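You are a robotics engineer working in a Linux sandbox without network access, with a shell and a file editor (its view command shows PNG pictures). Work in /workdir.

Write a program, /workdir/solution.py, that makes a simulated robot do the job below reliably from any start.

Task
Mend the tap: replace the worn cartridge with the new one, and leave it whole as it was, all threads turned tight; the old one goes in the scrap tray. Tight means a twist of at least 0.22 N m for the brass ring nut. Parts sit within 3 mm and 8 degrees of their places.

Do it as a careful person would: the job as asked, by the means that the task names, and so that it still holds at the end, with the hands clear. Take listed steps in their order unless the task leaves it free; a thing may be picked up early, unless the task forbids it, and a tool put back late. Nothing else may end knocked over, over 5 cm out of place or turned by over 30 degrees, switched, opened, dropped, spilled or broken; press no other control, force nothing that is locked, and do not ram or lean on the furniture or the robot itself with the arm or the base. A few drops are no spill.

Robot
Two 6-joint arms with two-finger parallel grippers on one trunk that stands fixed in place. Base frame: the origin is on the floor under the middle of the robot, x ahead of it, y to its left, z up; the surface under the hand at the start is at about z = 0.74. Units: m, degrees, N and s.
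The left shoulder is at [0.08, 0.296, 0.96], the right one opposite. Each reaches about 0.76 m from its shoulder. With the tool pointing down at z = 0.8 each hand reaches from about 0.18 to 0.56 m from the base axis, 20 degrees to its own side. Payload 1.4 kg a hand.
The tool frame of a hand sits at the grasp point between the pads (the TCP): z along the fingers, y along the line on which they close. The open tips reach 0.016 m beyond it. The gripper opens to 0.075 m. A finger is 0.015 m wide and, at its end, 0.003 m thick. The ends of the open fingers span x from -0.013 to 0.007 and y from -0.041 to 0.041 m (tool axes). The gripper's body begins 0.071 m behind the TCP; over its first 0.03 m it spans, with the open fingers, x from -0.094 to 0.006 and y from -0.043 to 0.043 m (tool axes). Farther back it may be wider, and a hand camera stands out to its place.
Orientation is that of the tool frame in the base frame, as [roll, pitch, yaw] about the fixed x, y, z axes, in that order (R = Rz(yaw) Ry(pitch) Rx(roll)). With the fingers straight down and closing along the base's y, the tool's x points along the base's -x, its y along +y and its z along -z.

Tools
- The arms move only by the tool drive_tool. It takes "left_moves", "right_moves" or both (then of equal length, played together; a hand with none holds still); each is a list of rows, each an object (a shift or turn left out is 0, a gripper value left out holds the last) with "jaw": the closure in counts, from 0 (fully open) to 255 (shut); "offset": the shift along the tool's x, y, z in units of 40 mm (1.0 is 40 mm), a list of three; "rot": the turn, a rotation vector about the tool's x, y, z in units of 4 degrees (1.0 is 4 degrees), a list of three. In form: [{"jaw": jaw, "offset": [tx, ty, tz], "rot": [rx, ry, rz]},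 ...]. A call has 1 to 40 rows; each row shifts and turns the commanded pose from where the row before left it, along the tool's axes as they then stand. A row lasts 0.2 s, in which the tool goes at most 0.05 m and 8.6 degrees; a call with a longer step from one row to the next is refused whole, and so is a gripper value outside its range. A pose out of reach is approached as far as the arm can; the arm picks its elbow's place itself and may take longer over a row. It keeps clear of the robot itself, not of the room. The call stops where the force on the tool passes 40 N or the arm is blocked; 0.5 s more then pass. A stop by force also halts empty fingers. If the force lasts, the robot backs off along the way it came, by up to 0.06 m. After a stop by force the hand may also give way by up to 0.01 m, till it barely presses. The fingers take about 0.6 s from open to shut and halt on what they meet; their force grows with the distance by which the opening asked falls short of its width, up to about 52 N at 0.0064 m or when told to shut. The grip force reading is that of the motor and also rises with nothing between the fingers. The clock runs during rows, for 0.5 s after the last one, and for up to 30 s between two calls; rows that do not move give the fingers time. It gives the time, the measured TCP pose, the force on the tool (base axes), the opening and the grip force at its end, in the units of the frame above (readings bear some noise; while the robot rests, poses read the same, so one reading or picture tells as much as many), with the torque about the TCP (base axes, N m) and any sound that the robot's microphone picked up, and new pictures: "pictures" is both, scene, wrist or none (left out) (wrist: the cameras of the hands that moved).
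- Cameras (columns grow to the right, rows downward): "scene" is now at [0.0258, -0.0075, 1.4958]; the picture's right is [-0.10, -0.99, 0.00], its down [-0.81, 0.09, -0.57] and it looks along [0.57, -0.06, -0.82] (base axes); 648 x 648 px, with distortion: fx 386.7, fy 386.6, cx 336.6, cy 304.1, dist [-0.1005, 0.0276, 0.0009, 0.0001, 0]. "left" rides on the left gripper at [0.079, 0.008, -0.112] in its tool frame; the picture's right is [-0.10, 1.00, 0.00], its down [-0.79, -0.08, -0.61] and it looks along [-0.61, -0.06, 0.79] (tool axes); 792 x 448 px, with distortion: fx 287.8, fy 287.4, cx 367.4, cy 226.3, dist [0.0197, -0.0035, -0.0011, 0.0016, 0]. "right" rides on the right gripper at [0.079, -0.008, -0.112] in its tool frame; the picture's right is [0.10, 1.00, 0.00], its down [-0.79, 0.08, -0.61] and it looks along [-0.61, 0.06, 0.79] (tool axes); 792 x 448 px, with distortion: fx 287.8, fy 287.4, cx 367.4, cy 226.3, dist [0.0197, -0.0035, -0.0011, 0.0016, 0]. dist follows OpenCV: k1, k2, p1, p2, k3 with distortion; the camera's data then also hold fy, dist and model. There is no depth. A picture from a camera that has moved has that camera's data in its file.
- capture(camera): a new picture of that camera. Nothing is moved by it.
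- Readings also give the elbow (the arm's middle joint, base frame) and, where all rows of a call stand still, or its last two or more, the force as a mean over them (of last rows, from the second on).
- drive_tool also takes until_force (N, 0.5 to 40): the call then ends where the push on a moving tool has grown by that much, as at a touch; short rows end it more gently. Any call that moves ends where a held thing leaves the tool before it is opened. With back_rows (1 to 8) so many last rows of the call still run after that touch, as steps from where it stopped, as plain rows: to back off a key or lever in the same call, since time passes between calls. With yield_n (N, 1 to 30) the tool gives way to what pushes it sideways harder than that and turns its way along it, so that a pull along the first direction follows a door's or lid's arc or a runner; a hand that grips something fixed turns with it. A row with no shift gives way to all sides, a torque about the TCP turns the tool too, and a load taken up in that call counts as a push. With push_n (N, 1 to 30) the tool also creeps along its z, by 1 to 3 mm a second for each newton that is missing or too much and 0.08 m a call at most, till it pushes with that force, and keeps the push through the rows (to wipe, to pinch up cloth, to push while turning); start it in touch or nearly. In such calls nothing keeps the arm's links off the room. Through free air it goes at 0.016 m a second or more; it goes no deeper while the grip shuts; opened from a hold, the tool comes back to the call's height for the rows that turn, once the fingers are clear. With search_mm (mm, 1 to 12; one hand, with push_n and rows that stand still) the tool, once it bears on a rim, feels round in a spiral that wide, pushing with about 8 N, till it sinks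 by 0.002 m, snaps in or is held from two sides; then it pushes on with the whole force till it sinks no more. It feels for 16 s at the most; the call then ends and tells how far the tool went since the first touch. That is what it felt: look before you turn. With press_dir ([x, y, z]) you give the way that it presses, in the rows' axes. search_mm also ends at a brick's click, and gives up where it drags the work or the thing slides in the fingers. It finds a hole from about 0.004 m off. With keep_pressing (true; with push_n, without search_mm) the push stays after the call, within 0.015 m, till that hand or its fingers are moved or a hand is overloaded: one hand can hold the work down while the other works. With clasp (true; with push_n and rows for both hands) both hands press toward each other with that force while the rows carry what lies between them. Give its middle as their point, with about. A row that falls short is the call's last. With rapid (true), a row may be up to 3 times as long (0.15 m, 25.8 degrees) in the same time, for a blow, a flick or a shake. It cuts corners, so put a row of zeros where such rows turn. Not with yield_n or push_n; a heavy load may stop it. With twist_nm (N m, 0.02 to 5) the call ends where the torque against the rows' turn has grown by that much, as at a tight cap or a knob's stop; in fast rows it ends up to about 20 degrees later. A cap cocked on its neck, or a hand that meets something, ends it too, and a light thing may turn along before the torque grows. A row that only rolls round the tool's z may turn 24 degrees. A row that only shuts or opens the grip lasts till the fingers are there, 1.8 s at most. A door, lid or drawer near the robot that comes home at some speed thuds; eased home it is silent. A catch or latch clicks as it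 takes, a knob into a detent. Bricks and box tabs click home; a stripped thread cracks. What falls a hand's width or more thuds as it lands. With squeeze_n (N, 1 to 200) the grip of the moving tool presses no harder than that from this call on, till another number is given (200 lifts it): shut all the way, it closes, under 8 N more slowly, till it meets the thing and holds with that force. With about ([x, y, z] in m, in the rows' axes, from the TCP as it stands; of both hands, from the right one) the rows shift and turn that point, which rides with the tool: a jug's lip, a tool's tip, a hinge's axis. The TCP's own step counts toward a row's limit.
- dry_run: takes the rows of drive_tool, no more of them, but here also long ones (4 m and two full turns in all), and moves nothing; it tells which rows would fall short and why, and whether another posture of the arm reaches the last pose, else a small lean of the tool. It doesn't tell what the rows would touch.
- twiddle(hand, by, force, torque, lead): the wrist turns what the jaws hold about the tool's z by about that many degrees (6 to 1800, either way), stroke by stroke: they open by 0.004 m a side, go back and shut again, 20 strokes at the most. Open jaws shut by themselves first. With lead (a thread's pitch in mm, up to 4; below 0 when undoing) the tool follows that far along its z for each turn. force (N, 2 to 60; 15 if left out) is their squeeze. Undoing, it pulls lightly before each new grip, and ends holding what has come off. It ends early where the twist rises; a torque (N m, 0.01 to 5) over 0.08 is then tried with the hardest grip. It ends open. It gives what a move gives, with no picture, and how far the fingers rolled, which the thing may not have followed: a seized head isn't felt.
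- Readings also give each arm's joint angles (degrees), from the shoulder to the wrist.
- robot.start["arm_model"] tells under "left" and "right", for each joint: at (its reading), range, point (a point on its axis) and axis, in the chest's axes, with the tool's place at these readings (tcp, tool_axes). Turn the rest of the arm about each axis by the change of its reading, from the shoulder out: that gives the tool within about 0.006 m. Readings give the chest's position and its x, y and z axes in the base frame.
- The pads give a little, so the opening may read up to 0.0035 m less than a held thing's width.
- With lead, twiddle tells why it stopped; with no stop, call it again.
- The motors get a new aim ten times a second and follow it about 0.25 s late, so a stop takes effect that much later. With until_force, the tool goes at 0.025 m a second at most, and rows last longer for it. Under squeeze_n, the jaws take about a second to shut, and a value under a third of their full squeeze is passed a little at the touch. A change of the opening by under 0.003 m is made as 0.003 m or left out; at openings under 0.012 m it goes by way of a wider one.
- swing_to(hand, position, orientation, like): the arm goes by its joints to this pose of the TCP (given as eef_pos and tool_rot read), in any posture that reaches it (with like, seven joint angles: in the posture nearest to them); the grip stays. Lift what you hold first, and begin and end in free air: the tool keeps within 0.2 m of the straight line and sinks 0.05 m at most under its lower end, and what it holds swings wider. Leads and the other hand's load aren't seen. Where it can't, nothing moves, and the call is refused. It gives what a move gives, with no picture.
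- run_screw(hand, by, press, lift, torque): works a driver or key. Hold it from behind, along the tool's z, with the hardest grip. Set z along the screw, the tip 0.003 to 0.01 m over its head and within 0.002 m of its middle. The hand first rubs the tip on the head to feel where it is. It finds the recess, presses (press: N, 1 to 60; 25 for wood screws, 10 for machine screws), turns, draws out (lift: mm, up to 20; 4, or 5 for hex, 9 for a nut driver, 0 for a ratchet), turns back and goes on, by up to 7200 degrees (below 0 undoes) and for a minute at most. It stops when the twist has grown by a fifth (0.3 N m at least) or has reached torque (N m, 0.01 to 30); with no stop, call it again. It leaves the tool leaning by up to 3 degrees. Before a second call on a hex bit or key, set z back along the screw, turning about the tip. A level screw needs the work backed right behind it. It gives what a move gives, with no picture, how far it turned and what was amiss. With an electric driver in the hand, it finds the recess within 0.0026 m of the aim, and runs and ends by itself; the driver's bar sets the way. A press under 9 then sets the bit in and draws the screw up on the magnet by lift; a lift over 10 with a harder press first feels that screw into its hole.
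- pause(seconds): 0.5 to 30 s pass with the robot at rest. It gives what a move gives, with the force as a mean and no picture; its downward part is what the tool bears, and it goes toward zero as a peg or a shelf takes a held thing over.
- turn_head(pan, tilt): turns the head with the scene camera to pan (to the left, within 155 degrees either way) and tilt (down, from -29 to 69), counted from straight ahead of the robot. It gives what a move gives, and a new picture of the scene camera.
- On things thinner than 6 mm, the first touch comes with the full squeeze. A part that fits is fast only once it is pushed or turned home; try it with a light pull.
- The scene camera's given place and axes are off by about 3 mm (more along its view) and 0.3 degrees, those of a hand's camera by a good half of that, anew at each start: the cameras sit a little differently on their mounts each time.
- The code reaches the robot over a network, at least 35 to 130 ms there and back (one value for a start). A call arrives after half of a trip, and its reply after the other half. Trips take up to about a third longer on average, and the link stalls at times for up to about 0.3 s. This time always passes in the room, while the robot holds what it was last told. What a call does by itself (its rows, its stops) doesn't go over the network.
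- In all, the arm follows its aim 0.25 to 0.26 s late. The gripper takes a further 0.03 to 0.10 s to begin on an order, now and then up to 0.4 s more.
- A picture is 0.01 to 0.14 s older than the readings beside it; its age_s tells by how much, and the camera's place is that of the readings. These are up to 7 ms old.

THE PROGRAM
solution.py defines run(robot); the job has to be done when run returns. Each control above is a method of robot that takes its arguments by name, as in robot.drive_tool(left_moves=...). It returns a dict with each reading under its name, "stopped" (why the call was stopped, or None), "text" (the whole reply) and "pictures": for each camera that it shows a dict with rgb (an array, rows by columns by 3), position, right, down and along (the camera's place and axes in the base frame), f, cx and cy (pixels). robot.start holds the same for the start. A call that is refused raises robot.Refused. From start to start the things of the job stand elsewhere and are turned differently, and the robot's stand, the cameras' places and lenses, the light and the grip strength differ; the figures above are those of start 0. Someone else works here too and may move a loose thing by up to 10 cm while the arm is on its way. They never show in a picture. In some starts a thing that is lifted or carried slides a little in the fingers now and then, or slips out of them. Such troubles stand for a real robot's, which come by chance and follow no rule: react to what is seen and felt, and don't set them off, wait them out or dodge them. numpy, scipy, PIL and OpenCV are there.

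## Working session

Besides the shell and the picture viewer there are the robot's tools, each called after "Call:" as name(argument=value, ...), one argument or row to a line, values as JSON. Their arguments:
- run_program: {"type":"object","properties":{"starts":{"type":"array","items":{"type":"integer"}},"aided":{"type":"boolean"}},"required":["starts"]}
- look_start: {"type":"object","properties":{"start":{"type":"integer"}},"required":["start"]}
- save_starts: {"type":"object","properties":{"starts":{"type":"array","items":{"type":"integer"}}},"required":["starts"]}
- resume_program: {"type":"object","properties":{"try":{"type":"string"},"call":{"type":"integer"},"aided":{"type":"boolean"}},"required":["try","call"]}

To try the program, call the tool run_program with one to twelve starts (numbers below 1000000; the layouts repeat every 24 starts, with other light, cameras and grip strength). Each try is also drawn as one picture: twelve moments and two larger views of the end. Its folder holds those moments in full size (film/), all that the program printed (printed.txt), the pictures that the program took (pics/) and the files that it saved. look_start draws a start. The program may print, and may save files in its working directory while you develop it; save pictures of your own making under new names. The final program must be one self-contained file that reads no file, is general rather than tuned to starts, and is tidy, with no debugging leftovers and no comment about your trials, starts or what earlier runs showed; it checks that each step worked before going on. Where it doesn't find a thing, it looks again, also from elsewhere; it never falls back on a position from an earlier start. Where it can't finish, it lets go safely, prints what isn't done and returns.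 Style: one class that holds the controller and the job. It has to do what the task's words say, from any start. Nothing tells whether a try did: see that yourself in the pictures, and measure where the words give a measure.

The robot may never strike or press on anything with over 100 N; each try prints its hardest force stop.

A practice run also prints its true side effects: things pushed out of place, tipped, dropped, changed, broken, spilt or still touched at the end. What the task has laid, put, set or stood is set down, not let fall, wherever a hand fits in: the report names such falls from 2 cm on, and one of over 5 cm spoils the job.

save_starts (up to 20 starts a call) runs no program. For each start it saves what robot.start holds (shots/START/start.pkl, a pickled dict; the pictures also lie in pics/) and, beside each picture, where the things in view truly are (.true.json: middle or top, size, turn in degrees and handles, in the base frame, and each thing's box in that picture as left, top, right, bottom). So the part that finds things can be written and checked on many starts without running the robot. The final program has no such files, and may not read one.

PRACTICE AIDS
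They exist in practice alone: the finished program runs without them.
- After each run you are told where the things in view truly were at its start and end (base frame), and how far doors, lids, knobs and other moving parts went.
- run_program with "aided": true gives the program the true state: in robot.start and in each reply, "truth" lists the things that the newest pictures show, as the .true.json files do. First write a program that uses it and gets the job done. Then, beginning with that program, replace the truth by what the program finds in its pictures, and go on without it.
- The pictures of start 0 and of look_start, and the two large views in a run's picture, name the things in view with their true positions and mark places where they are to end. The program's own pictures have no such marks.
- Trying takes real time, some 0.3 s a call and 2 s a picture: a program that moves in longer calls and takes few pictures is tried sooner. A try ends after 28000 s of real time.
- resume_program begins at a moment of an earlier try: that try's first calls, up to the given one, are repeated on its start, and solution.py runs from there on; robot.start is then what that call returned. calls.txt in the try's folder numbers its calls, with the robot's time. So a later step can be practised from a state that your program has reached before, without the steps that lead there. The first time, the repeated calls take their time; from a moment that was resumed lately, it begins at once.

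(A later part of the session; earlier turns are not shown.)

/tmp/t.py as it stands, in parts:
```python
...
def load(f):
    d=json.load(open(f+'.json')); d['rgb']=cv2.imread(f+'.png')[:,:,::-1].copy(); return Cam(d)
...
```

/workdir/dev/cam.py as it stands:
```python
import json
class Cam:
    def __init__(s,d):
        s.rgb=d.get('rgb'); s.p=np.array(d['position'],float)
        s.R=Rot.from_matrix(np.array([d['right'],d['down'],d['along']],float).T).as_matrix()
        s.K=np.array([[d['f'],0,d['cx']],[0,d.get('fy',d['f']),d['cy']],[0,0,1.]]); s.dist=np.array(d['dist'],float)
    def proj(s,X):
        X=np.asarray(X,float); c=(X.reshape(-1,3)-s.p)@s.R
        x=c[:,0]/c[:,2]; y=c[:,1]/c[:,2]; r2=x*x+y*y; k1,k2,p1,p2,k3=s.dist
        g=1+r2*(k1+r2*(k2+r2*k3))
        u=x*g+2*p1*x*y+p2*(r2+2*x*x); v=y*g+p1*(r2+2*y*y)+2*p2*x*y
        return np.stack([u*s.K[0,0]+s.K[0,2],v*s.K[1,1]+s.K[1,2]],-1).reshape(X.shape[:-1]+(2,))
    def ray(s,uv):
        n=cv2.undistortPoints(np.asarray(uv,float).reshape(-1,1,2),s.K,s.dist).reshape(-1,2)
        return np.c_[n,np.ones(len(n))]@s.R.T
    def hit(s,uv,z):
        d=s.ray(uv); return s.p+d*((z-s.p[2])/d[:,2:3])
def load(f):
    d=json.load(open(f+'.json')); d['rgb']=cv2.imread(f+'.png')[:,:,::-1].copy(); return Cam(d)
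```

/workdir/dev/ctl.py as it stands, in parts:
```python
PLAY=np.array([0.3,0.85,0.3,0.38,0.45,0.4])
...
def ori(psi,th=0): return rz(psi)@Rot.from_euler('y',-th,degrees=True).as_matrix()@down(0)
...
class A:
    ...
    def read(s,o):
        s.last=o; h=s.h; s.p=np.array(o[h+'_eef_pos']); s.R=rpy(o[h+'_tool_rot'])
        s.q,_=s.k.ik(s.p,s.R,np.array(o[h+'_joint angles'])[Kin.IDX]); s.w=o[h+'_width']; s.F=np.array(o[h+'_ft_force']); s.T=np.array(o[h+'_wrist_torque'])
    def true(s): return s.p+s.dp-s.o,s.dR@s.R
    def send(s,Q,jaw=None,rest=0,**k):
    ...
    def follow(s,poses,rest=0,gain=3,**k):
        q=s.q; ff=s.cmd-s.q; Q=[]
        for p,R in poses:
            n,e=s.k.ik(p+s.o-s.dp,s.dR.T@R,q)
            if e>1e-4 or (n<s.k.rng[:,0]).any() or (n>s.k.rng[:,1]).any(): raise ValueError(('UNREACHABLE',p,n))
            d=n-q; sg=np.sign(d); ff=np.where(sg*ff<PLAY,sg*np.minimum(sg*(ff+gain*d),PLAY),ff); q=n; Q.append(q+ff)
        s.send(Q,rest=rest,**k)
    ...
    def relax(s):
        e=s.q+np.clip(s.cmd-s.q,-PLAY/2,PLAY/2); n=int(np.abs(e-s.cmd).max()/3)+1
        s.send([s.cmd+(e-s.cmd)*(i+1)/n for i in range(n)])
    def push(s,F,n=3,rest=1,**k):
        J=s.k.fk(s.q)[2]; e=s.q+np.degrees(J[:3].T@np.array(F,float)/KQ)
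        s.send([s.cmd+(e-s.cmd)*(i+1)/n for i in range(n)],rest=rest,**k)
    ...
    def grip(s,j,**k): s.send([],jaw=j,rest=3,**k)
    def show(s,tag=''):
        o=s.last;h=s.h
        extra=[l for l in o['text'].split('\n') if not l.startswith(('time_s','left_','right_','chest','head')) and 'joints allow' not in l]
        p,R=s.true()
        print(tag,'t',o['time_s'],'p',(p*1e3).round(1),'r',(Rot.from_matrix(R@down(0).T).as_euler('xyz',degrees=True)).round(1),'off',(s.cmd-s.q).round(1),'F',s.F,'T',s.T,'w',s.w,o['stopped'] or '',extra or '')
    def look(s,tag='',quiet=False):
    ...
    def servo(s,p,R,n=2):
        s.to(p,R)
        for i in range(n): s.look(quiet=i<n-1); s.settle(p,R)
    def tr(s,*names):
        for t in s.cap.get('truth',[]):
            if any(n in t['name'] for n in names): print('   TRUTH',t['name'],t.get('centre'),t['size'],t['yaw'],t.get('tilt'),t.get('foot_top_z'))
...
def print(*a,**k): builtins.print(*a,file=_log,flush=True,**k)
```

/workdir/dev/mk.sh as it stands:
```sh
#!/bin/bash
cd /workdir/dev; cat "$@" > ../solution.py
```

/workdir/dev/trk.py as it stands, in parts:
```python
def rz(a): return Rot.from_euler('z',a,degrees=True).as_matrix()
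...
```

```bash
cd /workdir; cat dev/trk.py dev/kin.py dev/ctl.py
```

```text
def rz(a): return Rot.from_euler('z',a,degrees=True).as_matrix()
def unit(v): return v/np.linalg.norm(v,axis=-1,keepdims=True)
def samp(img,uv):
    uv=np.asarray(uv,np.float32); sh=uv.shape[:-1]; f=uv.reshape(-1,2)
    from scipy.ndimage import map_coordinates
    return map_coordinates(img,[f[:,1],f[:,0]],order=1,cval=np.nan).reshape(sh)
def feats(C):
    x=C.rgb.astype(np.float32); C.Y=x@np.float32([0.299,0.587,0.114])
    b=cv2.GaussianBlur(x,(0,0),0.8)+4
    rg=np.log(b[...,0]/b[...,1]); bg=np.log(b[...,2]/b[...,1])
    m=(rg<-0.12)&(bg<-0.05)&(bg-rg<0.35)&(bg-rg>-0.25)&(C.Y>35)
    C.rg=rg-np.median(rg[m]); C.bg=bg-np.median(bg[m]); C.Yt=np.median(C.Y[m])
    C.plate=((C.rg>0.13)&(C.rg<0.5)&(C.bg<0.06)&(C.bg>-0.45)&(C.Y>0.6*C.Yt)).astype(np.float32)
    C.table=((abs(C.rg)<0.13)&(abs(C.bg)<0.15)).astype(np.float32)
PL=dict(a=0.0747,b=0.0647,h=0.014,bx=0.060,by=0.050,br=0.008)
def plate_pts(P=PL):
    X=[];T=[];O=[]
    for o,half,other in (((1,0,0),P['a'],P['b']),((-1,0,0),P['a'],P['b']),((0,1,0),P['b'],P['a']),((0,-1,0),P['b'],P['a'])):
        o=np.array(o,float); t=np.cross([0,0,1],o)
        for u in np.linspace(-0.94,0.94,32): X.append(o*half+t*u*other+[0,0,P['h']]);T.append(t);O.append(o)
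    return np.array(X),np.array(T),np.array(O)
def bolts(P=PL): return np.array([[sx*P['bx'],sy*P['by'],P["h"]+0.0013] for sx in(1,-1) for sy in (1,-1)])
def moved(C,p0,R0,x,piv):
    dR=Rot.from_rotvec(x[3:6]).as_matrix(); C.p=piv+dR@(p0-piv)+x[:3]; C.R=dR@R0
def normals(C,X,T,O):
    u=C.proj(X); t=unit(C.proj(X+1e-4*T)-u); n=np.c_[t[:,1],-t[:,0]]
    n*=np.sign(((C.proj(X+1e-4*O)-u)*n).sum(1))[:,None]; return u,t,n
def edges(img,u,t,n,L,sig=None):
    s=np.arange(-L-1,L+1.01,0.5)
    pr=samp(img,u[:,None,None]+n[:,None,None]*s[None,:,None,None]+t[:,None,None]*np.array([-1,0,1.])[None,None,:,None]).mean(2)
    d=pr[:,:-2]-pr[:,2:]; d=np.nan_to_num(d); d=(d[:,:-2]+2*d[:,1:-1]+d[:,2:])/4; s=s[2:-2]
    k=np.argmax(d[:,1:-1]*np.exp(-0.5*(s[1:-1]/(sig or L))**2),1)+1; i=np.arange(len(u))
    a,b,c=d[i,k-1],d[i,k],d[i,k+1]
    off=s[k]+0.25*np.clip((a-c)/np.minimum(a-2*b+c,-1e-6),-1,1)
    return off,b
def coarse(C,L=56):
    X,T,O=plate_pts(); X,T,O=X[::2],T[::2],O[::2]
    u,t,n=normals(C,X,T,O); c=C.proj(np.array([0,0,PL['h']]))
    pad=400; A=np.pad(cv2.GaussianBlur(C.plate,(0,0),1.5),pad); G=np.pad(cv2.GaussianBlur(C.table,(0,0),1.5),pad)
    below=np.maximum(0,((C.proj(X-[0,0,PL['h']])-u)*n).sum(1))
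    g=np.arange(-L,L+1,2); best=(-1,)
    for a in (-5,-2.5,0,2.5,5):
      for sc in (0.95,1,1.05):
        M=sc*rz(a)[:2,:2]; S=np.zeros((len(g),len(g)),np.float32)
        pi=np.rint((u-4*n-c)@M.T+c).astype(int)+pad; po=np.rint((u+(4+below[:,None])*n-c)@M.T+c).astype(int)+pad
        for (x,y),(x2,y2) in zip(pi,po):
            if min(x,y,x2,y2)<L or max(x,x2)+L>=A.shape[1] or max(y,y2)+L>=A.shape[0]: continue
            S+=A[y-L:y+L+1:2,x-L:x+L+1:2]*G[y2-L:y2+L+1:2,x2-L:x2+L+1:2]
        k=np.unravel_index(S.argmax(),S.shape)
        if S[k]>best[0]: best=(S[k],(u-c)@M.T+c+[g[k[1]],g[k[0]]])
    return X,best[1],best[0]
def solve(res,x,its=4):
    for _ in range(its):
        r=res(x); J=np.stack([(res(x+1e-5*e)-r)/1e-5 for e in np.eye(len(x))],1)
        x=x-np.linalg.solve(J.T@J,J.T@r)
    return x,np.linalg.inv(J.T@J)
def blob(C,X,r):
    u=C.proj(X); rp=r*C.K[0,0]/np.linalg.norm(X-C.p)*1.15; k=int(rp*1.5)+3
    x0,y0=np.rint(u).astype(int)
    if x0-k<0 or y0-k<0 or x0+k>=C.Y.shape[1] or y0+k>=C.Y.shape[0]: return None
    g=np.linspace(-1.55*r,1.55*r,31); W=X+np.stack(np.broadcast_arrays(g[:,None],g[None,:],0),-1)
    v=samp(C.bg,C.proj(W)); rr=np.hypot(g[:,None],g[None,:])/r
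    ring=(rr>1.3)&(rr<1.55); lo=np.nanmedian(v[ring]); hi=np.nanmedian(v[rr<0.6])
    if hi-lo<0.15 or np.mean(v[ring]>lo+0.5*(hi-lo))>0.03 or np.isnan(v[rr<1.55]).any(): return None
    w=np.clip((v-lo)/(hi-lo)*2.5-0.75,0,1)*(rr<1.45); w=np.nan_to_num(w)
    return C.proj((W*w[...,None]).sum((0,1))/w.sum())
def track(C,piv,sp=0.008,sr=0.07,L=56):
    feats(C); p0,R0=C.p.copy(),C.R.copy(); pw=np.r_[[1/sp]*3,[1/sr]*3]
    X,U,sc=coarse(C,L)
    def res(x): moved(C,p0,R0,x,piv); return np.r_[(C.proj(X)-U).ravel()/8,x*pw]
    x,_=solve(res,np.zeros(6)); X,T,O=plate_pts(); Bo=bolts()
    for L in (8,5,3,2,2):
        moved(C,p0,R0,x,piv); u,t,n=normals(C,X,T,O)
        below=((C.proj(X-[0,0,PL['h']])-u)*n).sum(1)
        off,st=edges(C.Y,u,t,n,L); e=u+n*off[:,None]
        ok=(samp(C.plate,e-3*n)>0.5)&(samp(C.table,e+n*(3.5+np.maximum(below,0))[:,None])>0.5)&(st>3)
        w=ok*np.where((below>0.3)&(below<3.5),0.25,1)/(1+(off/(0.4*L))**2)
        bs=[(b,blob(C,b,PL['br'])) for b in Bo]; bs=[b for b in bs if b[1] is not None]
        BX=np.array([b[0] for b in bs]).reshape(-1,3); BU=np.array([b[1] for b in bs]).reshape(-1,2)
        def res(x):
            moved(C,p0,R0,x,piv)
            return np.r_[((C.proj(X)-e)*n).sum(1)*w/0.5,(C.proj(BX)-BU).ravel()/0.4,x*pw]
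        x,cov=solve(res,x,2)
    moved(C,p0,R0,x,piv)
    r=((C.proj(X)-e)*n).sum(1)
    C.obs=dict(e=e,n=n,w=w,BX=BX,BU=BU,x=x,cov=cov,rms=np.sqrt(np.sum((r*w)**2)/np.sum(w**2)),sc=sc,r=r,br=(C.proj(BX)-BU))
    return x
def to_tap(C,o,yaw):
    M=rz(yaw); C.p=M.T@(C.p-o); C.R=M.T@C.R
class Kin:
    IDX=[0,1,3,4,5,6]
    def __init__(s, m, chest):
        s.at=np.array(m['at'])[s.IDX]; s.rng=np.array(m['range'])[s.IDX]
        s.pt=np.array(m['point'])[s.IDX]+chest
        s.ax=np.array(m['axis'])[s.IDX]; s.ax/=np.linalg.norm(s.ax,axis=1)[:,None]
        s.tcp=np.array(m['tcp'])+chest
        s.R=Rot.from_matrix(np.array(m['tool_axes']).T).as_matrix()
    def fk(s,q):
        R=np.eye(3); t=np.zeros(3); P=[];A=[]
        for i in range(6):
            P.append(R@s.pt[i]+t); A.append(R@s.ax[i])
            Ri=Rot.from_rotvec(s.ax[i]*np.radians(q[i]-s.at[i])).as_matrix()
            t=t+R@(s.pt[i]-Ri@s.pt[i]); R=R@Ri
        p=R@s.tcp+t; P=np.array(P);A=np.array(A)
        J=np.vstack([np.cross(A,p-P).T,A.T])
        return p,R@s.R,J
    def ik(s,p,R,q0=None):
        q=np.array(s.at if q0 is None else q0,float)
        for i in range(60):
            pp,RR,J=s.fk(q)
            e=np.r_[p-pp,Rot.from_matrix(R@RR.T).as_rotvec()]
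            if np.abs(e).max()<1e-5: break
            dq=np.linalg.solve(J.T@J+1e-5*np.eye(6),J.T@e)
            dq*=min(1,0.3/np.abs(dq).max())
            q=q+np.degrees(dq); q[2]=max(q[2],12)
        return q,np.abs(e).max()
PLAY=np.array([0.3,0.85,0.3,0.38,0.45,0.4])
KQ=np.array([75,80,80,10,10,10.])
def ori(psi,th=0): return rz(psi)@Rot.from_euler('y',-th,degrees=True).as_matrix()@down(0)
def rv(R): return np.degrees(Rot.from_matrix(R).as_rotvec())
class A:
    def __init__(s,robot,h,o,yaw):
        s.r=robot; s.h=h; s.last=robot.start; s.o=np.array(o,float); s.yaw=yaw; s.dp=np.zeros(3); s.dR=np.eye(3)
        st=robot.start if 'arm_model' in robot.start else pickle.load(open('/workdir/shots/4/start.pkl','rb'))
        s.k=Kin(st['arm_model'][h],np.array(st['chest position'])); s.read(s.last); s.cmd=s.q.copy(); s.obs=[]
    def read(s,o):
        s.last=o; h=s.h; s.p=np.array(o[h+'_eef_pos']); s.R=rpy(o[h+'_tool_rot'])
        s.q,_=s.k.ik(s.p,s.R,np.array(o[h+'_joint angles'])[Kin.IDX]); s.w=o[h+'_width']; s.F=np.array(o[h+'_ft_force']); s.T=np.array(o[h+'_wrist_torque'])
    def true(s): return s.p+s.dp-s.o,s.dR@s.R
    def send(s,Q,jaw=None,rest=0,**k):
        p0,R0,_=s.k.fk(s.cmd); rows=[]
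        for q in Q:
            p,R,_=s.k.fk(q); rows.append({'offset':(R0.T@(p-p0)/0.04).tolist(),'rot':(rv(R0.T@R)/4).tolist()}); p0,R0=p,R
        rows+=[{}]*rest
        if jaw is not None: rows[0]=dict(rows[0],jaw=jaw)
        for i in range(0,len(rows),40): s.read(s.r.drive_tool(**{s.h+'_moves':rows[i:i+40]},**k))
        if len(Q): s.cmd=np.array(Q[-1])
        if s.last['stopped']: s.cmd=s.q.copy(); s.show('STOP')
    def follow(s,poses,rest=0,gain=3,**k):
        q=s.q; ff=s.cmd-s.q; Q=[]
        for p,R in poses:
            n,e=s.k.ik(p+s.o-s.dp,s.dR.T@R,q)
            if e>1e-4 or (n<s.k.rng[:,0]).any() or (n>s.k.rng[:,1]).any(): raise ValueError(('UNREACHABLE',p,n))
            d=n-q; sg=np.sign(d); ff=np.where(sg*ff<PLAY,sg*np.minimum(sg*(ff+gain*d),PLAY),ff); q=n; Q.append(q+ff)
        s.send(Q,rest=rest,**k)
    def to(s,p,R,v=0.02,w=6,rest=1,**k):
        p0,R0=s.true(); p=np.array(p,float); r=Rot.from_matrix(R@R0.T).as_rotvec()
        n=int(np.ceil(max(np.linalg.norm(p-p0)/v,np.degrees(np.linalg.norm(r))/w)*1.25+1e-9))
        u=np.arange(1,n+1)/n; u=u-0.25*np.sin(2*np.pi*u)/(2*np.pi)
        q0=s.q.copy()
        e0,e1=[Rot.from_matrix(M@down(0).T).as_euler('xyz',degrees=True) for M in (R0,R)]
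        s.follow([(p0+(p-p0)*t,rpy(e0+(e1-e0)*t)@down(0)) for t in u],rest=rest,**k)
    def err(s,p,R):
        p1,R1=s.true(); return (p1-p)*1e3,rv(R1@R.T)
    def settle(s,p,R,tol=0.7,n=8,verbose=False):
        for i in range(n):
            e,r=s.err(p,R)
            if verbose: print('   settle',i,e.round(1),r.round(1),(s.cmd-s.q).round(2))
            if np.linalg.norm(e)<tol and np.linalg.norm(r)<0.7: break
            s.to(p,R,rest=0)
        return i
    def relax(s):
        e=s.q+np.clip(s.cmd-s.q,-PLAY/2,PLAY/2); n=int(np.abs(e-s.cmd).max()/3)+1
        s.send([s.cmd+(e-s.cmd)*(i+1)/n for i in range(n)])
    def push(s,F,n=3,rest=1,**k):
        J=s.k.fk(s.q)[2]; e=s.q+np.degrees(J[:3].T@np.array(F,float)/KQ)
        s.send([s.cmd+(e-s.cmd)*(i+1)/n for i in range(n)],rest=rest,**k)
    def put(s,x,y,z,psi,th=0):
        s.to([x,y,z+0.012],ori(psi,th)); s.settle([x,y,z+0.012],ori(psi,th),1.5); s.to([x,y,z-0.012],ori(psi,th),v=0.004); s.show('put'); s.relax(); s.grip(0)
        s.to([x,y,0.13],ori(psi,th))
    def grip(s,j,**k): s.send([],jaw=j,rest=3,**k)
    def show(s,tag=''):
        o=s.last;h=s.h
        extra=[l for l in o['text'].split('\n') if not l.startswith(('time_s','left_','right_','chest','head')) and 'joints allow' not in l]
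        p,R=s.true()
        print(tag,'t',o['time_s'],'p',(p*1e3).round(1),'r',(Rot.from_matrix(R@down(0).T).as_euler('xyz',degrees=True)).round(1),'off',(s.cmd-s.q).round(1),'F',s.F,'T',s.T,'w',s.w,o['stopped'] or '',extra or '')
    def look(s,tag='',quiet=False):
        o=s.r.capture(camera=s.h); d=o['pictures'][s.h]; s.cap=o
        C=Cam(d); p,R=s.p,s.R; pc,Rc=R.T@(C.p-p),R.T@C.R
        pt,Rt=s.true(); M=rz(s.yaw); C.p=M.T@(pt+Rt@pc); C.R=M.T@Rt@Rc
        track(C,M.T@pt)
        Rt=M@C.R@Rc.T; pt=M@C.p-Rt@pc; n=(C.obs['w']>0).sum()
        if n>55: s.dp=pt+s.o-p; s.dR=Rt@R.T
        s.obs.append(dict(q=s.q,p=p,R=R,pt=pt+s.o,Rt=Rt,obs=C.obs,cam=(C.p,C.R,C.K,C.dist),mount=(pc,Rc),off=s.cmd-s.q))
        if not quiet: print('  look',tag,'true',(pt*1e3).round(1),Rot.from_matrix(Rt@down(0).T).as_euler('xyz',degrees=True).round(1),'corr',(s.dp*1e3).round(1),rv(s.dR).round(1),'n',n,len(C.obs['BX']),'rms',round(C.obs['rms'],2))
        return C
    def servo(s,p,R,n=2):
        s.to(p,R)
        for i in range(n): s.look(quiet=i<n-1); s.settle(p,R)
    def tr(s,*names):
        for t in s.cap.get('truth',[]):
            if any(n in t['name'] for n in names): print('   TRUTH',t['name'],t.get('centre'),t['size'],t['yaw'],t.get('tilt'),t.get('foot_top_z'))
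def truth(robot,name):
    return [t for t in robot.start['truth'] if t['name']==name and 'centre' in t][0]
import builtins
_log=open('log.txt','w')
def print(*a,**k): builtins.print(*a,file=_log,flush=True,**k)
```

```bash
cd /workdir; cat dev/e6.py; echo -----; cat dev/e7.py; echo -----; cat dev/e8.py; echo; cat dev/mont.py; cat shots/4/pics/*scene.true.json | head -150
```

```text
def run(robot):
    t=truth(robot,'chrome dome'); o=t['centre'][:2]+[0.74]
    b=A(robot,'left',o,t['yaw']); c=A(robot,'right',o,t['yaw'])
    for p,psi,th in (([-0.15,0,0.24],0,0),([-0.08,0,0.2],0,0),([-0.03,0,0.175],0,3),([0,0,0.175],-45,3),([0,0,0.175],-90,0),([0,0,0.175],45,3),([0,0,0.175],90,0),([0,0,0.18],0,15),
                     ([-0.1,0.1,0.15],-45,0),([-0.1,0.16,0.15],-60,0),([-0.05,0.12,0.12],-70,0),([-0.15,0.05,0.12],-20,0),([-0.15,-0.05,0.12],20,0),([-0.1,-0.12,0.17],50,0),([-0.1,-0.2,0.2],65,10),([-0.2,-0.2,0.22],45,15),([-0.2,0.0,0.22],0,15),([-0.2,0.2,0.22],-45,15),([-0.25,0.25,0.22],-45,0)):
        b.to(p,ori(psi,th)); e=b.err(p,ori(psi,th)); n=b.settle(p,ori(psi,th)); print('first',e[0].round(1),e[1].round(1),'its',n,b.err(p,ori(psi,th))[0].round(1),(b.cmd-b.q).round(2)); b.look()
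    c.to(c.true()[0]+[-0.05,0,0.08],ori(0,0))
    for p,psi,th in (([0.35,-0.1,0.96],60,20),([0.38,-0.03,0.96],70,20),([0.4,0.02,0.93],70,30),([0.3,0.0,0.93],50,10),([0.3,0.0,0.88],70,25),([0.3,-0.1,0.95],45,30),([0.42,-0.1,0.92],80,30)):
        p=np.array(p)-o; c.to(p,ori(psi,th)); c.settle(p,ori(psi,th)); c.look()
    pickle.dump((b.obs,c.obs,o),open('obs.pkl','wb'))
-----
def run(robot):
    b=A(robot,'left',[0.49,0.3,0.74],-90); b.grip(0); b.look()
    for i in range(8):
        b.servo([0,0,0.096+0.0005*i],ori(-85),1); b.grip(255); b.show('gripped')
        for a in (-25,35,95):
            b.to([0,0,0.096+0.0005*i],ori(a),w=7,rest=0); b.show('turn')
        z0=b.true()[0][2]
        b.to([0,0,0.107+0.0005*i],ori(95),v=0.003); b.show('pull'); b.look(); b.tr('nut')
        if b.true()[0][2]>z0+0.004: break
        b.relax(); b.grip(0)
    b.to([0,0,0.125],ori(95),v=0.003); b.show('pull'); b.look(); b.tr('nut')
    b.to([0,0,0.165],ori(95),v=0.005); b.show('pull'); b.look(); b.tr('nut')
    b.to([-0.04,0,0.175],ori(0)); b.look(); b.tr('nut','worn')
    b.to([-0.1,-0.09,0.16],ori(30)); b.look(); b.tr('nut','worn')
-----
def run(robot):
    b=A(robot,'left',[0.49,0.3,0.74],-90); b.look()
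    b.to([0,0,0.125],ori(95),v=0.003); b.show('pull'); b.look(); b.tr('nut')
    b.to([0,0,0.165],ori(95),v=0.005); b.show('pull'); b.look(); b.tr('nut')
    b.to([-0.04,0,0.175],ori(0)); b.look(); b.tr('nut','worn')
    b.to([-0.13,-0.08,0.16],ori(30)); b.look(); b.tr('nut','worn')
    b.put(-0.13,-0.08,0.019,30); b.look(); b.tr('nut')
    b.to([-0.1,-0.05,0.16],ori(30))
    for psi in (0,-45,45,90):
        b.to([0,0,0.15],ori(psi)); b.to([0,0,0.115],ori(psi)); b.look(); b.to([0,0,0.15],ori(psi))
    b.servo([0,0,0.15],ori(0),1); b.servo([0,0,0.104],ori(0),2); b.grip(255); b.show('grip'); b.look(); b.tr('worn')
    for f in (5,10,15,20,25,30):
        b.push([0,0,f]); b.show('pull')
        if b.true()[0][2]>0.11: break
    b.relax(); b.to([0,0,0.15],ori(0),v=0.005); b.look(); b.tr('worn')
    b.to([-0.04,0,0.17],ori(0)); b.look()
    b.to([-0.02,0.0,0.18],ori(0)); b.look()
    b.to([-0.035,-0.267,0.17],ori(-30,10)); b.look(); b.tr('worn')
    b.put(-0.035,-0.267,0.043,-30,10); b.look(); b.tr('worn')
    b.to([-0.03,-0.1,0.17],ori(0))
    for psi in (0,-45,45,90):
        b.to([0,0,0.15],ori(psi)); b.to([0,0,0.115],ori(psi)); b.look(); b.to([0,0,0.15],ori(psi))

import sys
from PIL import Image
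# usage: mont.py out cols scale [crop l,t,r,b|-] rot files...
out=sys.argv[1]; cols=int(sys.argv[2]); sc=float(sys.argv[3]); crop=sys.argv[4]; rot=int(sys.argv[5])
ims=[]
from PIL import ImageDraw
for f in sys.argv[6:]:
    im=Image.open(f).convert('RGB')
    if crop!='-': im=im.crop(tuple(map(int,crop.split(','))))
    im=im.resize((int(im.width*sc),int(im.height*sc)),Image.BICUBIC)
    if rot: im=im.rotate(rot)
    ImageDraw.Draw(im).text((2,2),f.split('/')[-1][:-4],fill=(255,255,0))
    ims.append(im)
w=max(i.width for i in ims);h=max(i.height for i in ims)
W=Image.new('RGB',(w*cols,h*((len(ims)+cols-1)//cols)))
for i,im in enumerate(ims): W.paste(im,((i%cols)*w,(i//cols)*h))
W.save(out)
{"time_s": 0.0, "things": [{"name": "new cartridge", "centre": [0.472, -0.116, 0.773], "size": [0.035, 0.037, 0.066], "yaw": 128.0, "tilt": 0, "foot_top_z": [0.74, 0.806], "box": [395, 314, 413, 338]}, {"name": "chrome dome", "centre": [0.49, 0.3, 0.832], "size": [0.054, 0.054, 0.034], "yaw": -90.0, "tilt": 0, "foot_top_z": [0.815, 0.849], "box": [203, 282, 230, 304]}, {"name": "tap lever", "centre": [0.49, 0.268, 0.871], "size": [0.107, 0.042, 0.033], "yaw": -90.0, "tilt": 0, "foot_top_z": [0.854, 0.888], "box": [201, 269, 250, 291]}, {"name": "scrap tray", "top": [0.455, 0.033, 0.744], "size": [0.116, 0.086], "yaw": -86.0}, {"name": "60 mm tile wedge", "centre": [0.305, -0.31, 0.746], "size": [0.06, 0.014, 0.011], "yaw": -99.0, "tilt": 0, "foot_top_z": [0.74, 0.751], "box": [481, 400, 513, 414]}, {"name": "scrap tray", "centre": [0.455, 0.033, 0.755], "size": [0.13, 0.1, 0.03], "yaw": -86.0, "tilt": 0, "foot_top_z": [0.74, 0.77], "box": [306, 308, 368, 352]}]}
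```

View /workdir/start0/pics/000_scene.png

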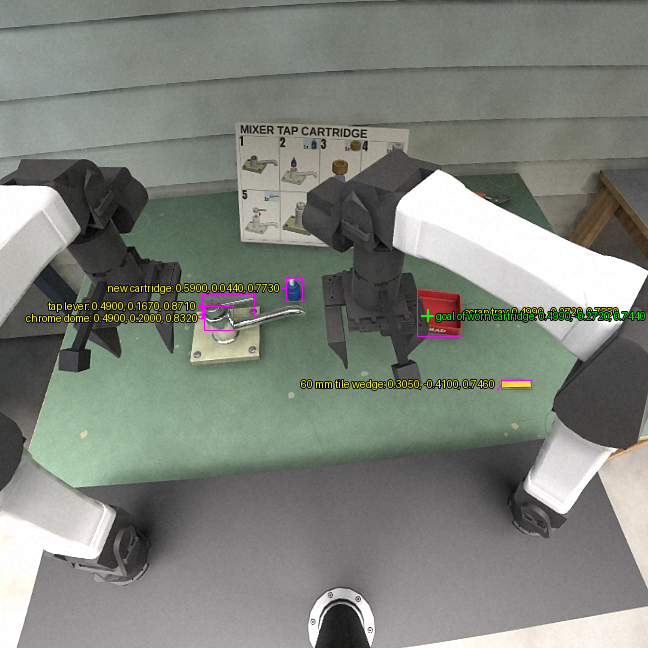

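```bash
cd /workdir; python3 - <<'E'
import json,glob,pickle,numpy as np
for s in range(24):
    T={}
    for f in sorted(glob.glob(f'shots/{s}/pics/*.true.json')):
        for t in json.load(open(f))['things']:
            if 'centre' in t: T[t['name']]=t
    st=pickle.load(open(f'shots/{s}/start.pkl','rb'))
    def g(n): 
        t=T.get(n); return '(%.3f,%.3f,%4d)'%(t['centre'][0],t['centre'][1],t['yaw']) if t else '-'
    oth=[f"{k[:12]}({v['centre'][0]:.2f},{v['centre'][1]:.2f})" for k,v in T.items() if k not in('chrome dome','new cartridge','scrap tray','tap lever')]
    print(s,'tap',g('chrome dome'),'new',g('new cartridge'),'tray',g('scrap tray'),'L',np.round(st['left_eef_pos'],2),'R',np.round(st['right_eef_pos'],2),'head',st.get('head pan, tilt'),*oth)
E
ls runs/011_start4/pics | head -80; sed 's/  */ /g; s/\[ /[/g; s/ \]/]/g' runs/011_start4/log.txt | cut -c1-200
```

```text
0 tap (0.490,0.200, -90) new (0.590,0.044,  65) tray (0.499,-0.272,-105) L [0.31 0.24 1.03] R [ 0.26 -0.08  1.03] head [-6.0, 54.9] 60 mm tile w(0.30,-0.41)
1 tap (0.490,0.200, -90) new (0.370,-0.139, -38) tray (0.553,-0.171,-129) L [0.31 0.24 1.03] R [ 0.4  -0.3   0.88] head [6.0, 51.8] 60 mm tile w(0.30,-0.41)
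2 tap (0.540,0.300, -90) new (0.450,-0.106,-122) tray (0.492,-0.274, -99) L [0.21 0.51 1.03] R [ 0.4  -0.3   0.88] head [-3.2, 55.8] 60 mm tile w(0.35,-0.31)
3 tap (0.490,0.250, -90) new (0.574,-0.128, 159) tray (0.412,-0.284, -91) L [0.32 0.23 1.03] R [ 0.4  -0.3   0.88] head [-7.4, 57.9] 60 mm tile w(0.30,-0.36) leaflet(0.75,-0.06)
4 tap (0.490,0.300, -90) new (0.472,-0.116, 128) tray (0.455,0.033, -86) L [0.3  0.31 1.03] R [ 0.4  -0.3   0.88] head [4.5, 56.0] 60 mm tile w(0.30,-0.31)
5 tap (0.490,0.250, -90) new (0.607,0.148, 115) tray (0.560,-0.244,-123) L [0.29 0.26 1.03] R [ 0.4  -0.3   0.89] head [-3.4, 56.7] 60 mm tile w(0.30,-0.36)
6 tap (0.490,0.300, -90) new (0.337,0.238,-105) tray (0.438,-0.140, -68) L [0.29 0.27 1.03] R [ 0.4  -0.3   0.89] head [17.1, 58.6] 60 mm tile w(0.30,-0.31)
7 tap (0.490,0.350, -90) new (0.529,0.197, 127) tray (0.445,-0.191, -54) L [0.28 0.31 1.03] R [ 0.4  -0.3   0.88] head [12.4, 59.9] 60 mm tile w(0.30,-0.26)
8 tap (0.490,0.250, -90) new (0.605,-0.048,-107) tray (0.604,-0.241, -59) L [0.33 0.28 1.03] R [ 0.4  -0.3   0.88] head [2.0, 40.6] 60 mm tile w(0.30,-0.36)
9 tap (0.523,-0.240,-135) new (0.476,-0.414,  31) tray (0.373,-0.356, 150) L [0.31 0.3  1.02] R [ 0.29 -0.44  1.03] head [-45.5, 55.1] worn cartrid(0.52,-0.24) leaflet(0.60,-0.61)
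10 tap (0.490,0.250, -90) new (0.474,-0.022, -94) tray - L [0.29 0.26 1.03] R [ 0.26 -0.07  1.03] head [-0.2, 55.8] 60 mm tile w(0.30,-0.36)
11 tap (0.490,0.350, -90) new (0.517,-0.020,  38) tray (0.324,0.037,-103) L [0.27 0.36 1.03] R [ 0.4  -0.3   0.88] head [16.8, 62.8] 60 mm tile w(0.30,-0.26)
12 tap (0.490,0.300, -90) new (0.488,0.003, -64) tray (0.534,-0.126,  87) L [0.33 0.28 1.03] R [ 0.4  -0.3   0.89] head [14.0, 56.6] 60 mm tile w(0.30,-0.31)
13 tap (0.490,0.350, -90) new (0.477,0.080, 104) tray (0.583,-0.059, -81) L [0.17 0.53 1.02] R [ 0.4  -0.3   0.88] head [20.1, 59.3] 60 mm tile w(0.30,-0.26)
14 tap (0.490,0.200, -90) new (0.542,-0.054,  64) tray (0.603,-0.209,  -4) L [0.23 0.49 1.03] R [ 0.4  -0.3   0.89] head [3.0, 61.2] 60 mm tile w(0.30,-0.41)
15 tap (0.276,0.559, -45) new (0.386,0.489,  79) tray - L [0.16 0.54 1.02] R [ 0.4  -0.3   0.89] head [45.4, 52.3] 60 mm tile w(0.58,-0.00)
16 tap (0.490,0.250, -90) new (0.475,-0.171, -64) tray (0.442,-0.299, -80) L [0.31 0.24 1.03] R [ 0.26 -0.08  1.03] head [-3.4, 53.6] 60 mm tile w(0.30,-0.36)
17 tap (0.490,0.250, -90) new (0.459,0.117, 130) tray (0.577,-0.311, -61) L [0.29 0.27 1.03] R [ 0.4  -0.3   0.88] head [-3.0, 52.8] 60 mm tile w(0.30,-0.36)
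18 tap (0.490,0.350, -90) new (0.539,0.038,  75) tray (0.378,-0.091, -92) L [0.29 0.35 1.03] R [ 0.4  -0.3   0.89] head [10.9, 49.2] 60 mm tile w(0.30,-0.26)
19 tap (0.490,0.250, -90) new (0.542,0.050, 124) tray (0.609,-0.251,-106) L [0.21 0.51 1.02] R [ 0.4  -0.3   0.88] head [-8.0, 64.6] 60 mm tile w(0.30,-0.36)
20 tap (0.490,0.200, -90) new (0.545,-0.018,  57) tray (0.301,0.016, -97) L [0.28 0.28 1.02] R [ 0.4  -0.3   0.88] head [11.7, 63.9] 60 mm tile w(0.30,-0.41)
21 tap (0.490,0.250, -90) new (0.487,0.017, -98) tray (0.396,-0.169, -13) L [0.2  0.51 1.02] R [ 0.4  -0.3   0.89] head [1.4, 61.2] 60 mm tile w(0.30,-0.36)
22 tap (0.540,0.250, -90) new (0.492,0.086,   7) tray (0.436,-0.231, -83) L [0.21 0.51 1.03] R [ 0.4  -0.3   0.89] head [-6.9, 53.2] 60 mm tile w(0.35,-0.36)
23 tap (0.490,0.250, -90) new (0.432,-0.103,  17) tray (0.570,-0.168,  61) L [0.31 0.23 1.03] R [ 0.4  -0.3   0.89] head [0.6, 57.5] 60 mm tile w(0.30,-0.36)
317_left.json
317_left.png
318_left.json
318_left.png
321_left.json
321_left.png
323_left.json
323_left.png
325_left.json
325_left.png
327_left.json
327_left.png
336_left.json
336_left.png
340_left.json
340_left.png
344_left.json
344_left.png
349_left.json
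349_left.png
353_left.json
353_left.png
356_left.json
356_left.png
367_left.json
367_left.png
376_left.json
376_left.png
386_left.json
386_left.png
391_left.json
391_left.png
394_left.json
394_left.png
396_left.json
396_left.png
398_left.json
398_left.png
411_left.json
411_left.png
416_left.json
416_left.png
420_left.json
420_left.png
424_left.json
424_left.png
428_left.json
428_left.png
 look true [1.6 1.6 104.1] [-0. -0.4 94.9] corr [1.6 -0.2 -4.4] [1.7 -2.1 -1.3] n 84 2 rms 0.1
pull t 326.8 p [-2.5 1.5 133.2] r [0.5 -0.3 94.9] off [0.2 -0.4 0.9 -1.7 -0.8 0.5] F [-0.1 0.1 -2.8] T [-0.02 -0.01 0.02] w 0.0453 
 look true [-2.9 1.7 132.9] [0.7 -0.6 94.9] corr [1.2 0. -4.7] [2. -1.9 -1.4] n 84 2 rms 0.14
 TRUTH brass ring nut [0.485, 0.301, 0.869] [0.047, 0.047, 0.027] 80.0 0 [0.855, 0.882]
pull t 329.5 p [-3.1 0.7 173.3] r [0.5 -0.5 94.9] off [0.3 -0.5 1.1 -1.9 -1.3 0.5] F [-1.8 -0.5 -3.5] T [0.07 0. -0.01] w 0.0453 
 look true [-2.4 1.2 173.3] [0.5 -0.8 94.9] corr [1.9 0.5 -4.7] [2.3 -1.9 -1.4] n 80 4 rms 0.16
 TRUTH brass ring nut [0.484, 0.301, 0.909] [0.047, 0.047, 0.027] 80.0 0 [0.896, 0.923]
 look true [-38.8 -0.1 183.7] [-0.1 -1. 0.5] corr [3.2 -1.2 -5.8] [2.5 -2.5 -1.] n 92 2 rms 0.12
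 TRUTH brass ring nut [0.449, 0.303, 0.92] [0.047, 0.047, 0.027] -14.0 2 [0.906, 0.934]
 TRUTH worn cartridge [0.489, 0.3, 0.838] [0.035, 0.037, 0.066] -90.0 0 [0.805, 0.871]
 look true [-112.6 -75.8 154.6] [0.6 0.5 30.8] corr [3.2 -1.2 -5.8] [2.5 -2.5 -1.] n 28 0 rms 0.14
 TRUTH brass ring nut [0.355, 0.223, 0.9] [0.047, 0.047, 0.027] 15.0 2 [0.885, 0.914]
 TRUTH worn cartridge [0.489, 0.3, 0.838] [0.035, 0.037, 0.066] -90.0 0 [0.805, 0.871]
put t 343.3 p [-134.1 -79.6 17.4] r [0.4 0.4 30.] off [0.6 4. 0.1 -3.3 -1. 0.9] F [-1.2 0.9 7.8] T [0.21 -0.02 0.] w 0.0453 
 look true [-134. -77. 138.9] [-0.7 -0.1 29.9] corr [2.6 -0.3 -6.] [1.5 -3. -0.9] n 82 1 rms 0.07
 TRUTH brass ring nut [0.35, 0.223, 0.753] [0.047, 0.047, 0.027] 15.0 0 [0.74, 0.767]
 look true [-0. 0.8 119.8] [0.4 -0.4 -0.5] corr [1.3 0.1 -5.7] [1.8 -2.8 -1.1] n 103 2 rms 0.11
 look true [0.9 -0.4 123.] [0.4 -0.7 -44.9] corr [1.7 -1.1 -4.2] [1.7 -3.1 -1.] n 107 2 rms 0.09
 look true [-1. 4.5 117.8] [0.5 -0.7 45.] corr [1.2 1.2 -5.7] [2. -2.6 -1.2] n 102 3 rms 0.11
 look true [-1.7 2.6 124.2] [-0.8 -0.5 90.4] corr [-0.1 1.3 -3.7] [1.9 -2.5 -1.1] n 98 4 rms 0.1
 look true [-2.3 1.5 151.6] [0.3 0.8 -0.1] corr [1.4 1. -6.4] [1.7 -2.9 -1.] n 116 4 rms 0.11
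 look true [1.2 -0.9 105.2] [-0. -0.3 -0.] corr [0.8 0.3 -5.5] [1.6 -2.8 -1.1] n 99 2 rms 0.1
grip t 398.4 p [3.6 0.1 107.2] r [-0. -1.3 0.] off [0.3 0.5 0.5 -1.4 -0.6 0.1] F [5.6 0. 0.7] T [0. 0.05 -0.03] w 0.0335 
 look true [4. -0.4 107.4] [0. -1.3 -0.] corr [1.2 -0.2 -5.3] [1.6 -2.8 -1.1] n 101 4 rms 0.1
 TRUTH worn cartridge [0.489, 0.3, 0.838] [0.035, 0.037, 0.066] -90.0 0 [0.805, 0.871]
pull t 399.8 p [3.2 0.5 108.7] r [0.1 -1. 0.1] off [0.1 -1.6 -0.3 0.8 -0.2 0.] F [6.6 0.2 -7.6] T [-0.08 0.04 -0.05] w 0.0335 
pull t 401.2 p [0.2 0.9 134.1] r [0. -0.9 0.1] off [0.1 -1.6 1.9 -1.8 -0.2 0.2] F [3.3 -0.1 -2.1] T [-0.05 -0.05 0.] w 0.0335 
 look true [-2.7 0.1 157.4] [0.1 0.2 -0.] corr [1.5 -0.5 -6.2] [1.6 -2.9 -1.2] n 103 4 rms 0.12
 TRUTH worn cartridge [0.481, 0.3, 0.888] [0.035, 0.037, 0.066] -90.0 1 [0.855, 0.922]
 look true [-35.8 -1.3 180.1] [0.3 -1.1 -0.] corr [2.2 -1.6 -5.7] [1.8 -2.7 -1.2] n 97 3 rms 0.12
 look true [-23.4 1.4 190.8] [-0. -0.1 -0.3] corr [2.2 -2. -5.8] [1.8 -2.9 -1.4] n 100 4 rms 0.12
 look true [-40.1 -265.1 175.3] [-1.6 -9.6 -29.2] corr [2.2 -2. -5.8] [1.8 -2.9 -1.4] n 12 0 rms 0.03
 TRUTH worn cartridge [0.445, 0.034, 0.906] [0.035, 0.037, 0.066] -119.0 9 [0.87, 0.942]
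put t 420.7 p [-33.3 -266.2 44.9] r [0. -10.5 -29.8] off [-0.1 3.5 0.8 -2.3 -0.8 0.2] F [1.2 -1.3 7.3] T [0.11 -0.02 -0.03] w 0.0335 
 look true [-38.9 -264.8 137.1] [-0.6 -9.7 -29.] corr [2.2 -2. -5.8] [1.8 -2.9 -1.4] n 10 0 rms 0.09
 TRUTH worn cartridge [0.451, 0.031, 0.777] [0.035, 0.037, 0.066] -120.0 0 [0.744, 0.81]
 look true [0.9 2.2 122.6] [0.1 -1.1 0.2] corr [1.2 -0.6 -5.] [1.7 -2.9 -1.2] n 114 2 rms 0.12
 look true [-0.5 0.9 121.] [0.6 -0.6 -44.8] corr [1.2 -0.9 -4.3] [1.5 -3.2 -1.] n 109 3 rms 0.11
 look true [-2.4 4.2 115.9] [1. -0.4 45.3] corr [0.8 0.4 -5.5] [2.1 -2.6 -1.3] n 109 3 rms 0.07
 look true [-1.3 2.5 121.8] [-0.4 0.1 90.1] corr [0.3 2.2 -4.3] [1.7 -2.5 -1.] n 103 4 rms 0.13
```

```bash
cd /workdir; P=runs/011_start4/pics; python3 dev/mont.py /tmp/m.png 2 1 - 180 $P/323_left.png $P/344_left.png $P/353_left.png $P/386_left.png $P/391_left.png $P/416_left.png
```

```text
(no output)
```

View /tmp/m.png

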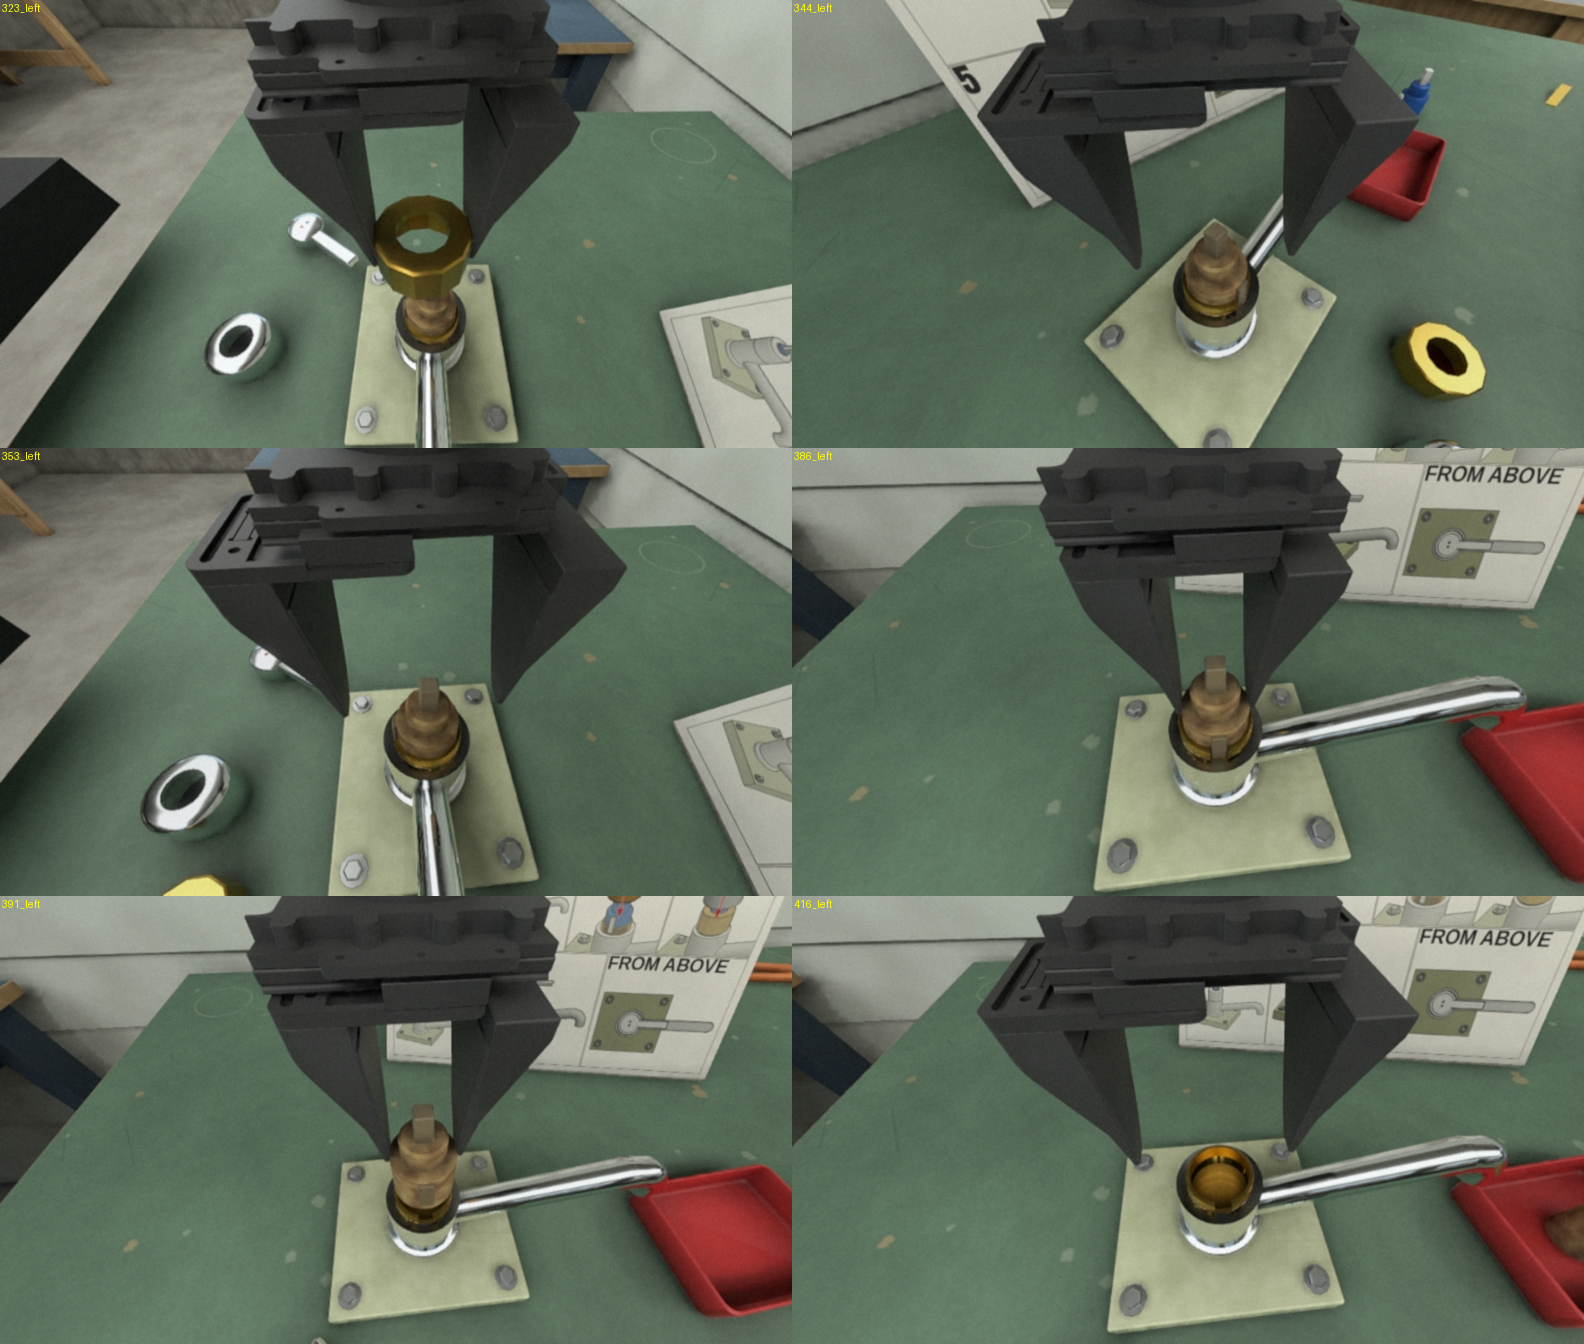

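```bash
cd /workdir/dev; python3 - <<'E'
s=open('ctl.py').read()
s=s.replace("""        s.send(Q,rest=rest,**k)
    def to(""","""        q0=s.q.copy(); s.send(Q,rest=rest,**k)
        if free and not s.last['stopped']:
            tail=Q[-1]-(Q[max(0,len(Q)-1-max(2,len(Q)//2))] if len(Q)>2 else q0); mv=s.q-q0
            ok=(np.abs(mv)>0.35)&(np.sign(tail)==np.sign(mv))&(np.abs(ff)>0.99*PLAY)&(np.sign(ff)==np.sign(mv))
            s.cmd=s.cmd-0.6*ok*(s.cmd-s.q-np.sign(mv)*PLAY)
            s.cmd=s.q+np.clip(s.cmd-s.q,-1.15*PLAY,1.15*PLAY)
            s.fixk()
    def fixk(s): pass
    def to(""")
s=s.replace("def follow(s,poses,rest=0,gain=3,**k):","def follow(s,poses,rest=0,gain=3,free=True,**k):")
s=s.replace("s.to([x,y,z-0.012],ori(psi,th),v=0.004);","s.to([x,y,z-0.012],ori(psi,th),v=0.004,free=False);")
open('ctl.py','w').write(s)
E
cat > e9.py <<'E'
def run(robot):
    b=A(robot,'left',[0.49,0.3,0.74],-90); b.look(); b.tr('')
    b.to([-0.03,0,0.17],ori(0)); b.show(); b.to([0,0.02,0.15],ori(-30)); b.show(); b.to([-0.02,0.13,0.10],ori(-75)); b.show()
    b.servo([0,0.11,0.05],ori(-80),2); b.show(); b.servo([0,0.11,0.025],ori(-80),1); b.show()
    for z in (0.02,0.017,0.014,0.011,0.008,0.004):
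        b.to([0,0.11,z],ori(-80),free=False); b.show('touch')
    b.look(); b.relax(); b.to([0,0.11,0.15],ori(-80)); b.to([0,0,0.15],ori(0))
    b.servo([0,0,0.15],ori(0),1); b.servo([0,0,0.100],ori(0),2); b.show('pre'); b.grip(255); b.show('grip'); b.look(); b.tr('worn')
    p0,R0=b.true()
    for f in (5,10,15,20,25,30):
        b.push([0,0,f]); b.show('pull')
        if b.true()[0][2]>0.108: break
    b.relax(); b.to(p0+[0,0,0.04],R0,v=0.005); b.look(); b.tr('worn')
    for dx,dy,a in ((0,0,0),(1,0,0),(0,1,0),(-2,0,0),(0,-2,0),(3,0,0),(0,3,0),(0,0,6),(0,0,12),(0,0,30)):
        p=p0+[dx*1e-3,dy*1e-3,0]; R=rz(a)@R0
        print('---',dx,dy,a)
        b.servo(p+[0,0,0.026],R,1); b.show('hover'); b.tr('worn')
        b.to(p+[0,0,0.005],R,v=0.003,free=False); b.show('down')
        for f in (5,10,18):
            b.push([0,0,-f]); b.show('push')
        b.look(); b.tr('worn')
        for f in (0,5,10,15,20,25,30):
            b.push([0,0,f])
            if b.true()[0][2]>p0[2]+0.008: break
        print('pulled at',f)
        b.relax(); b.to(p0+[0,0,0.04],R0,v=0.005)
E
./mk.sh base.py cam.py trk.py kin.py ctl.py e9.py; grep -n "capture" ../runs/011_start4/calls.txt | tail -22 | head -12
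```

```text
278:278 326.9 s capture
280:280 329.5 s capture
282:282 334.4 s capture
284:284 336.8 s capture
292:292 347.8 s capture
296:296 353.2 s capture
300:300 358.5 s capture
304:304 365.7 s capture
308:308 371.3 s capture
311:311 377.2 s capture
321:321 384.6 s capture
330:330 390.7 s capture
```

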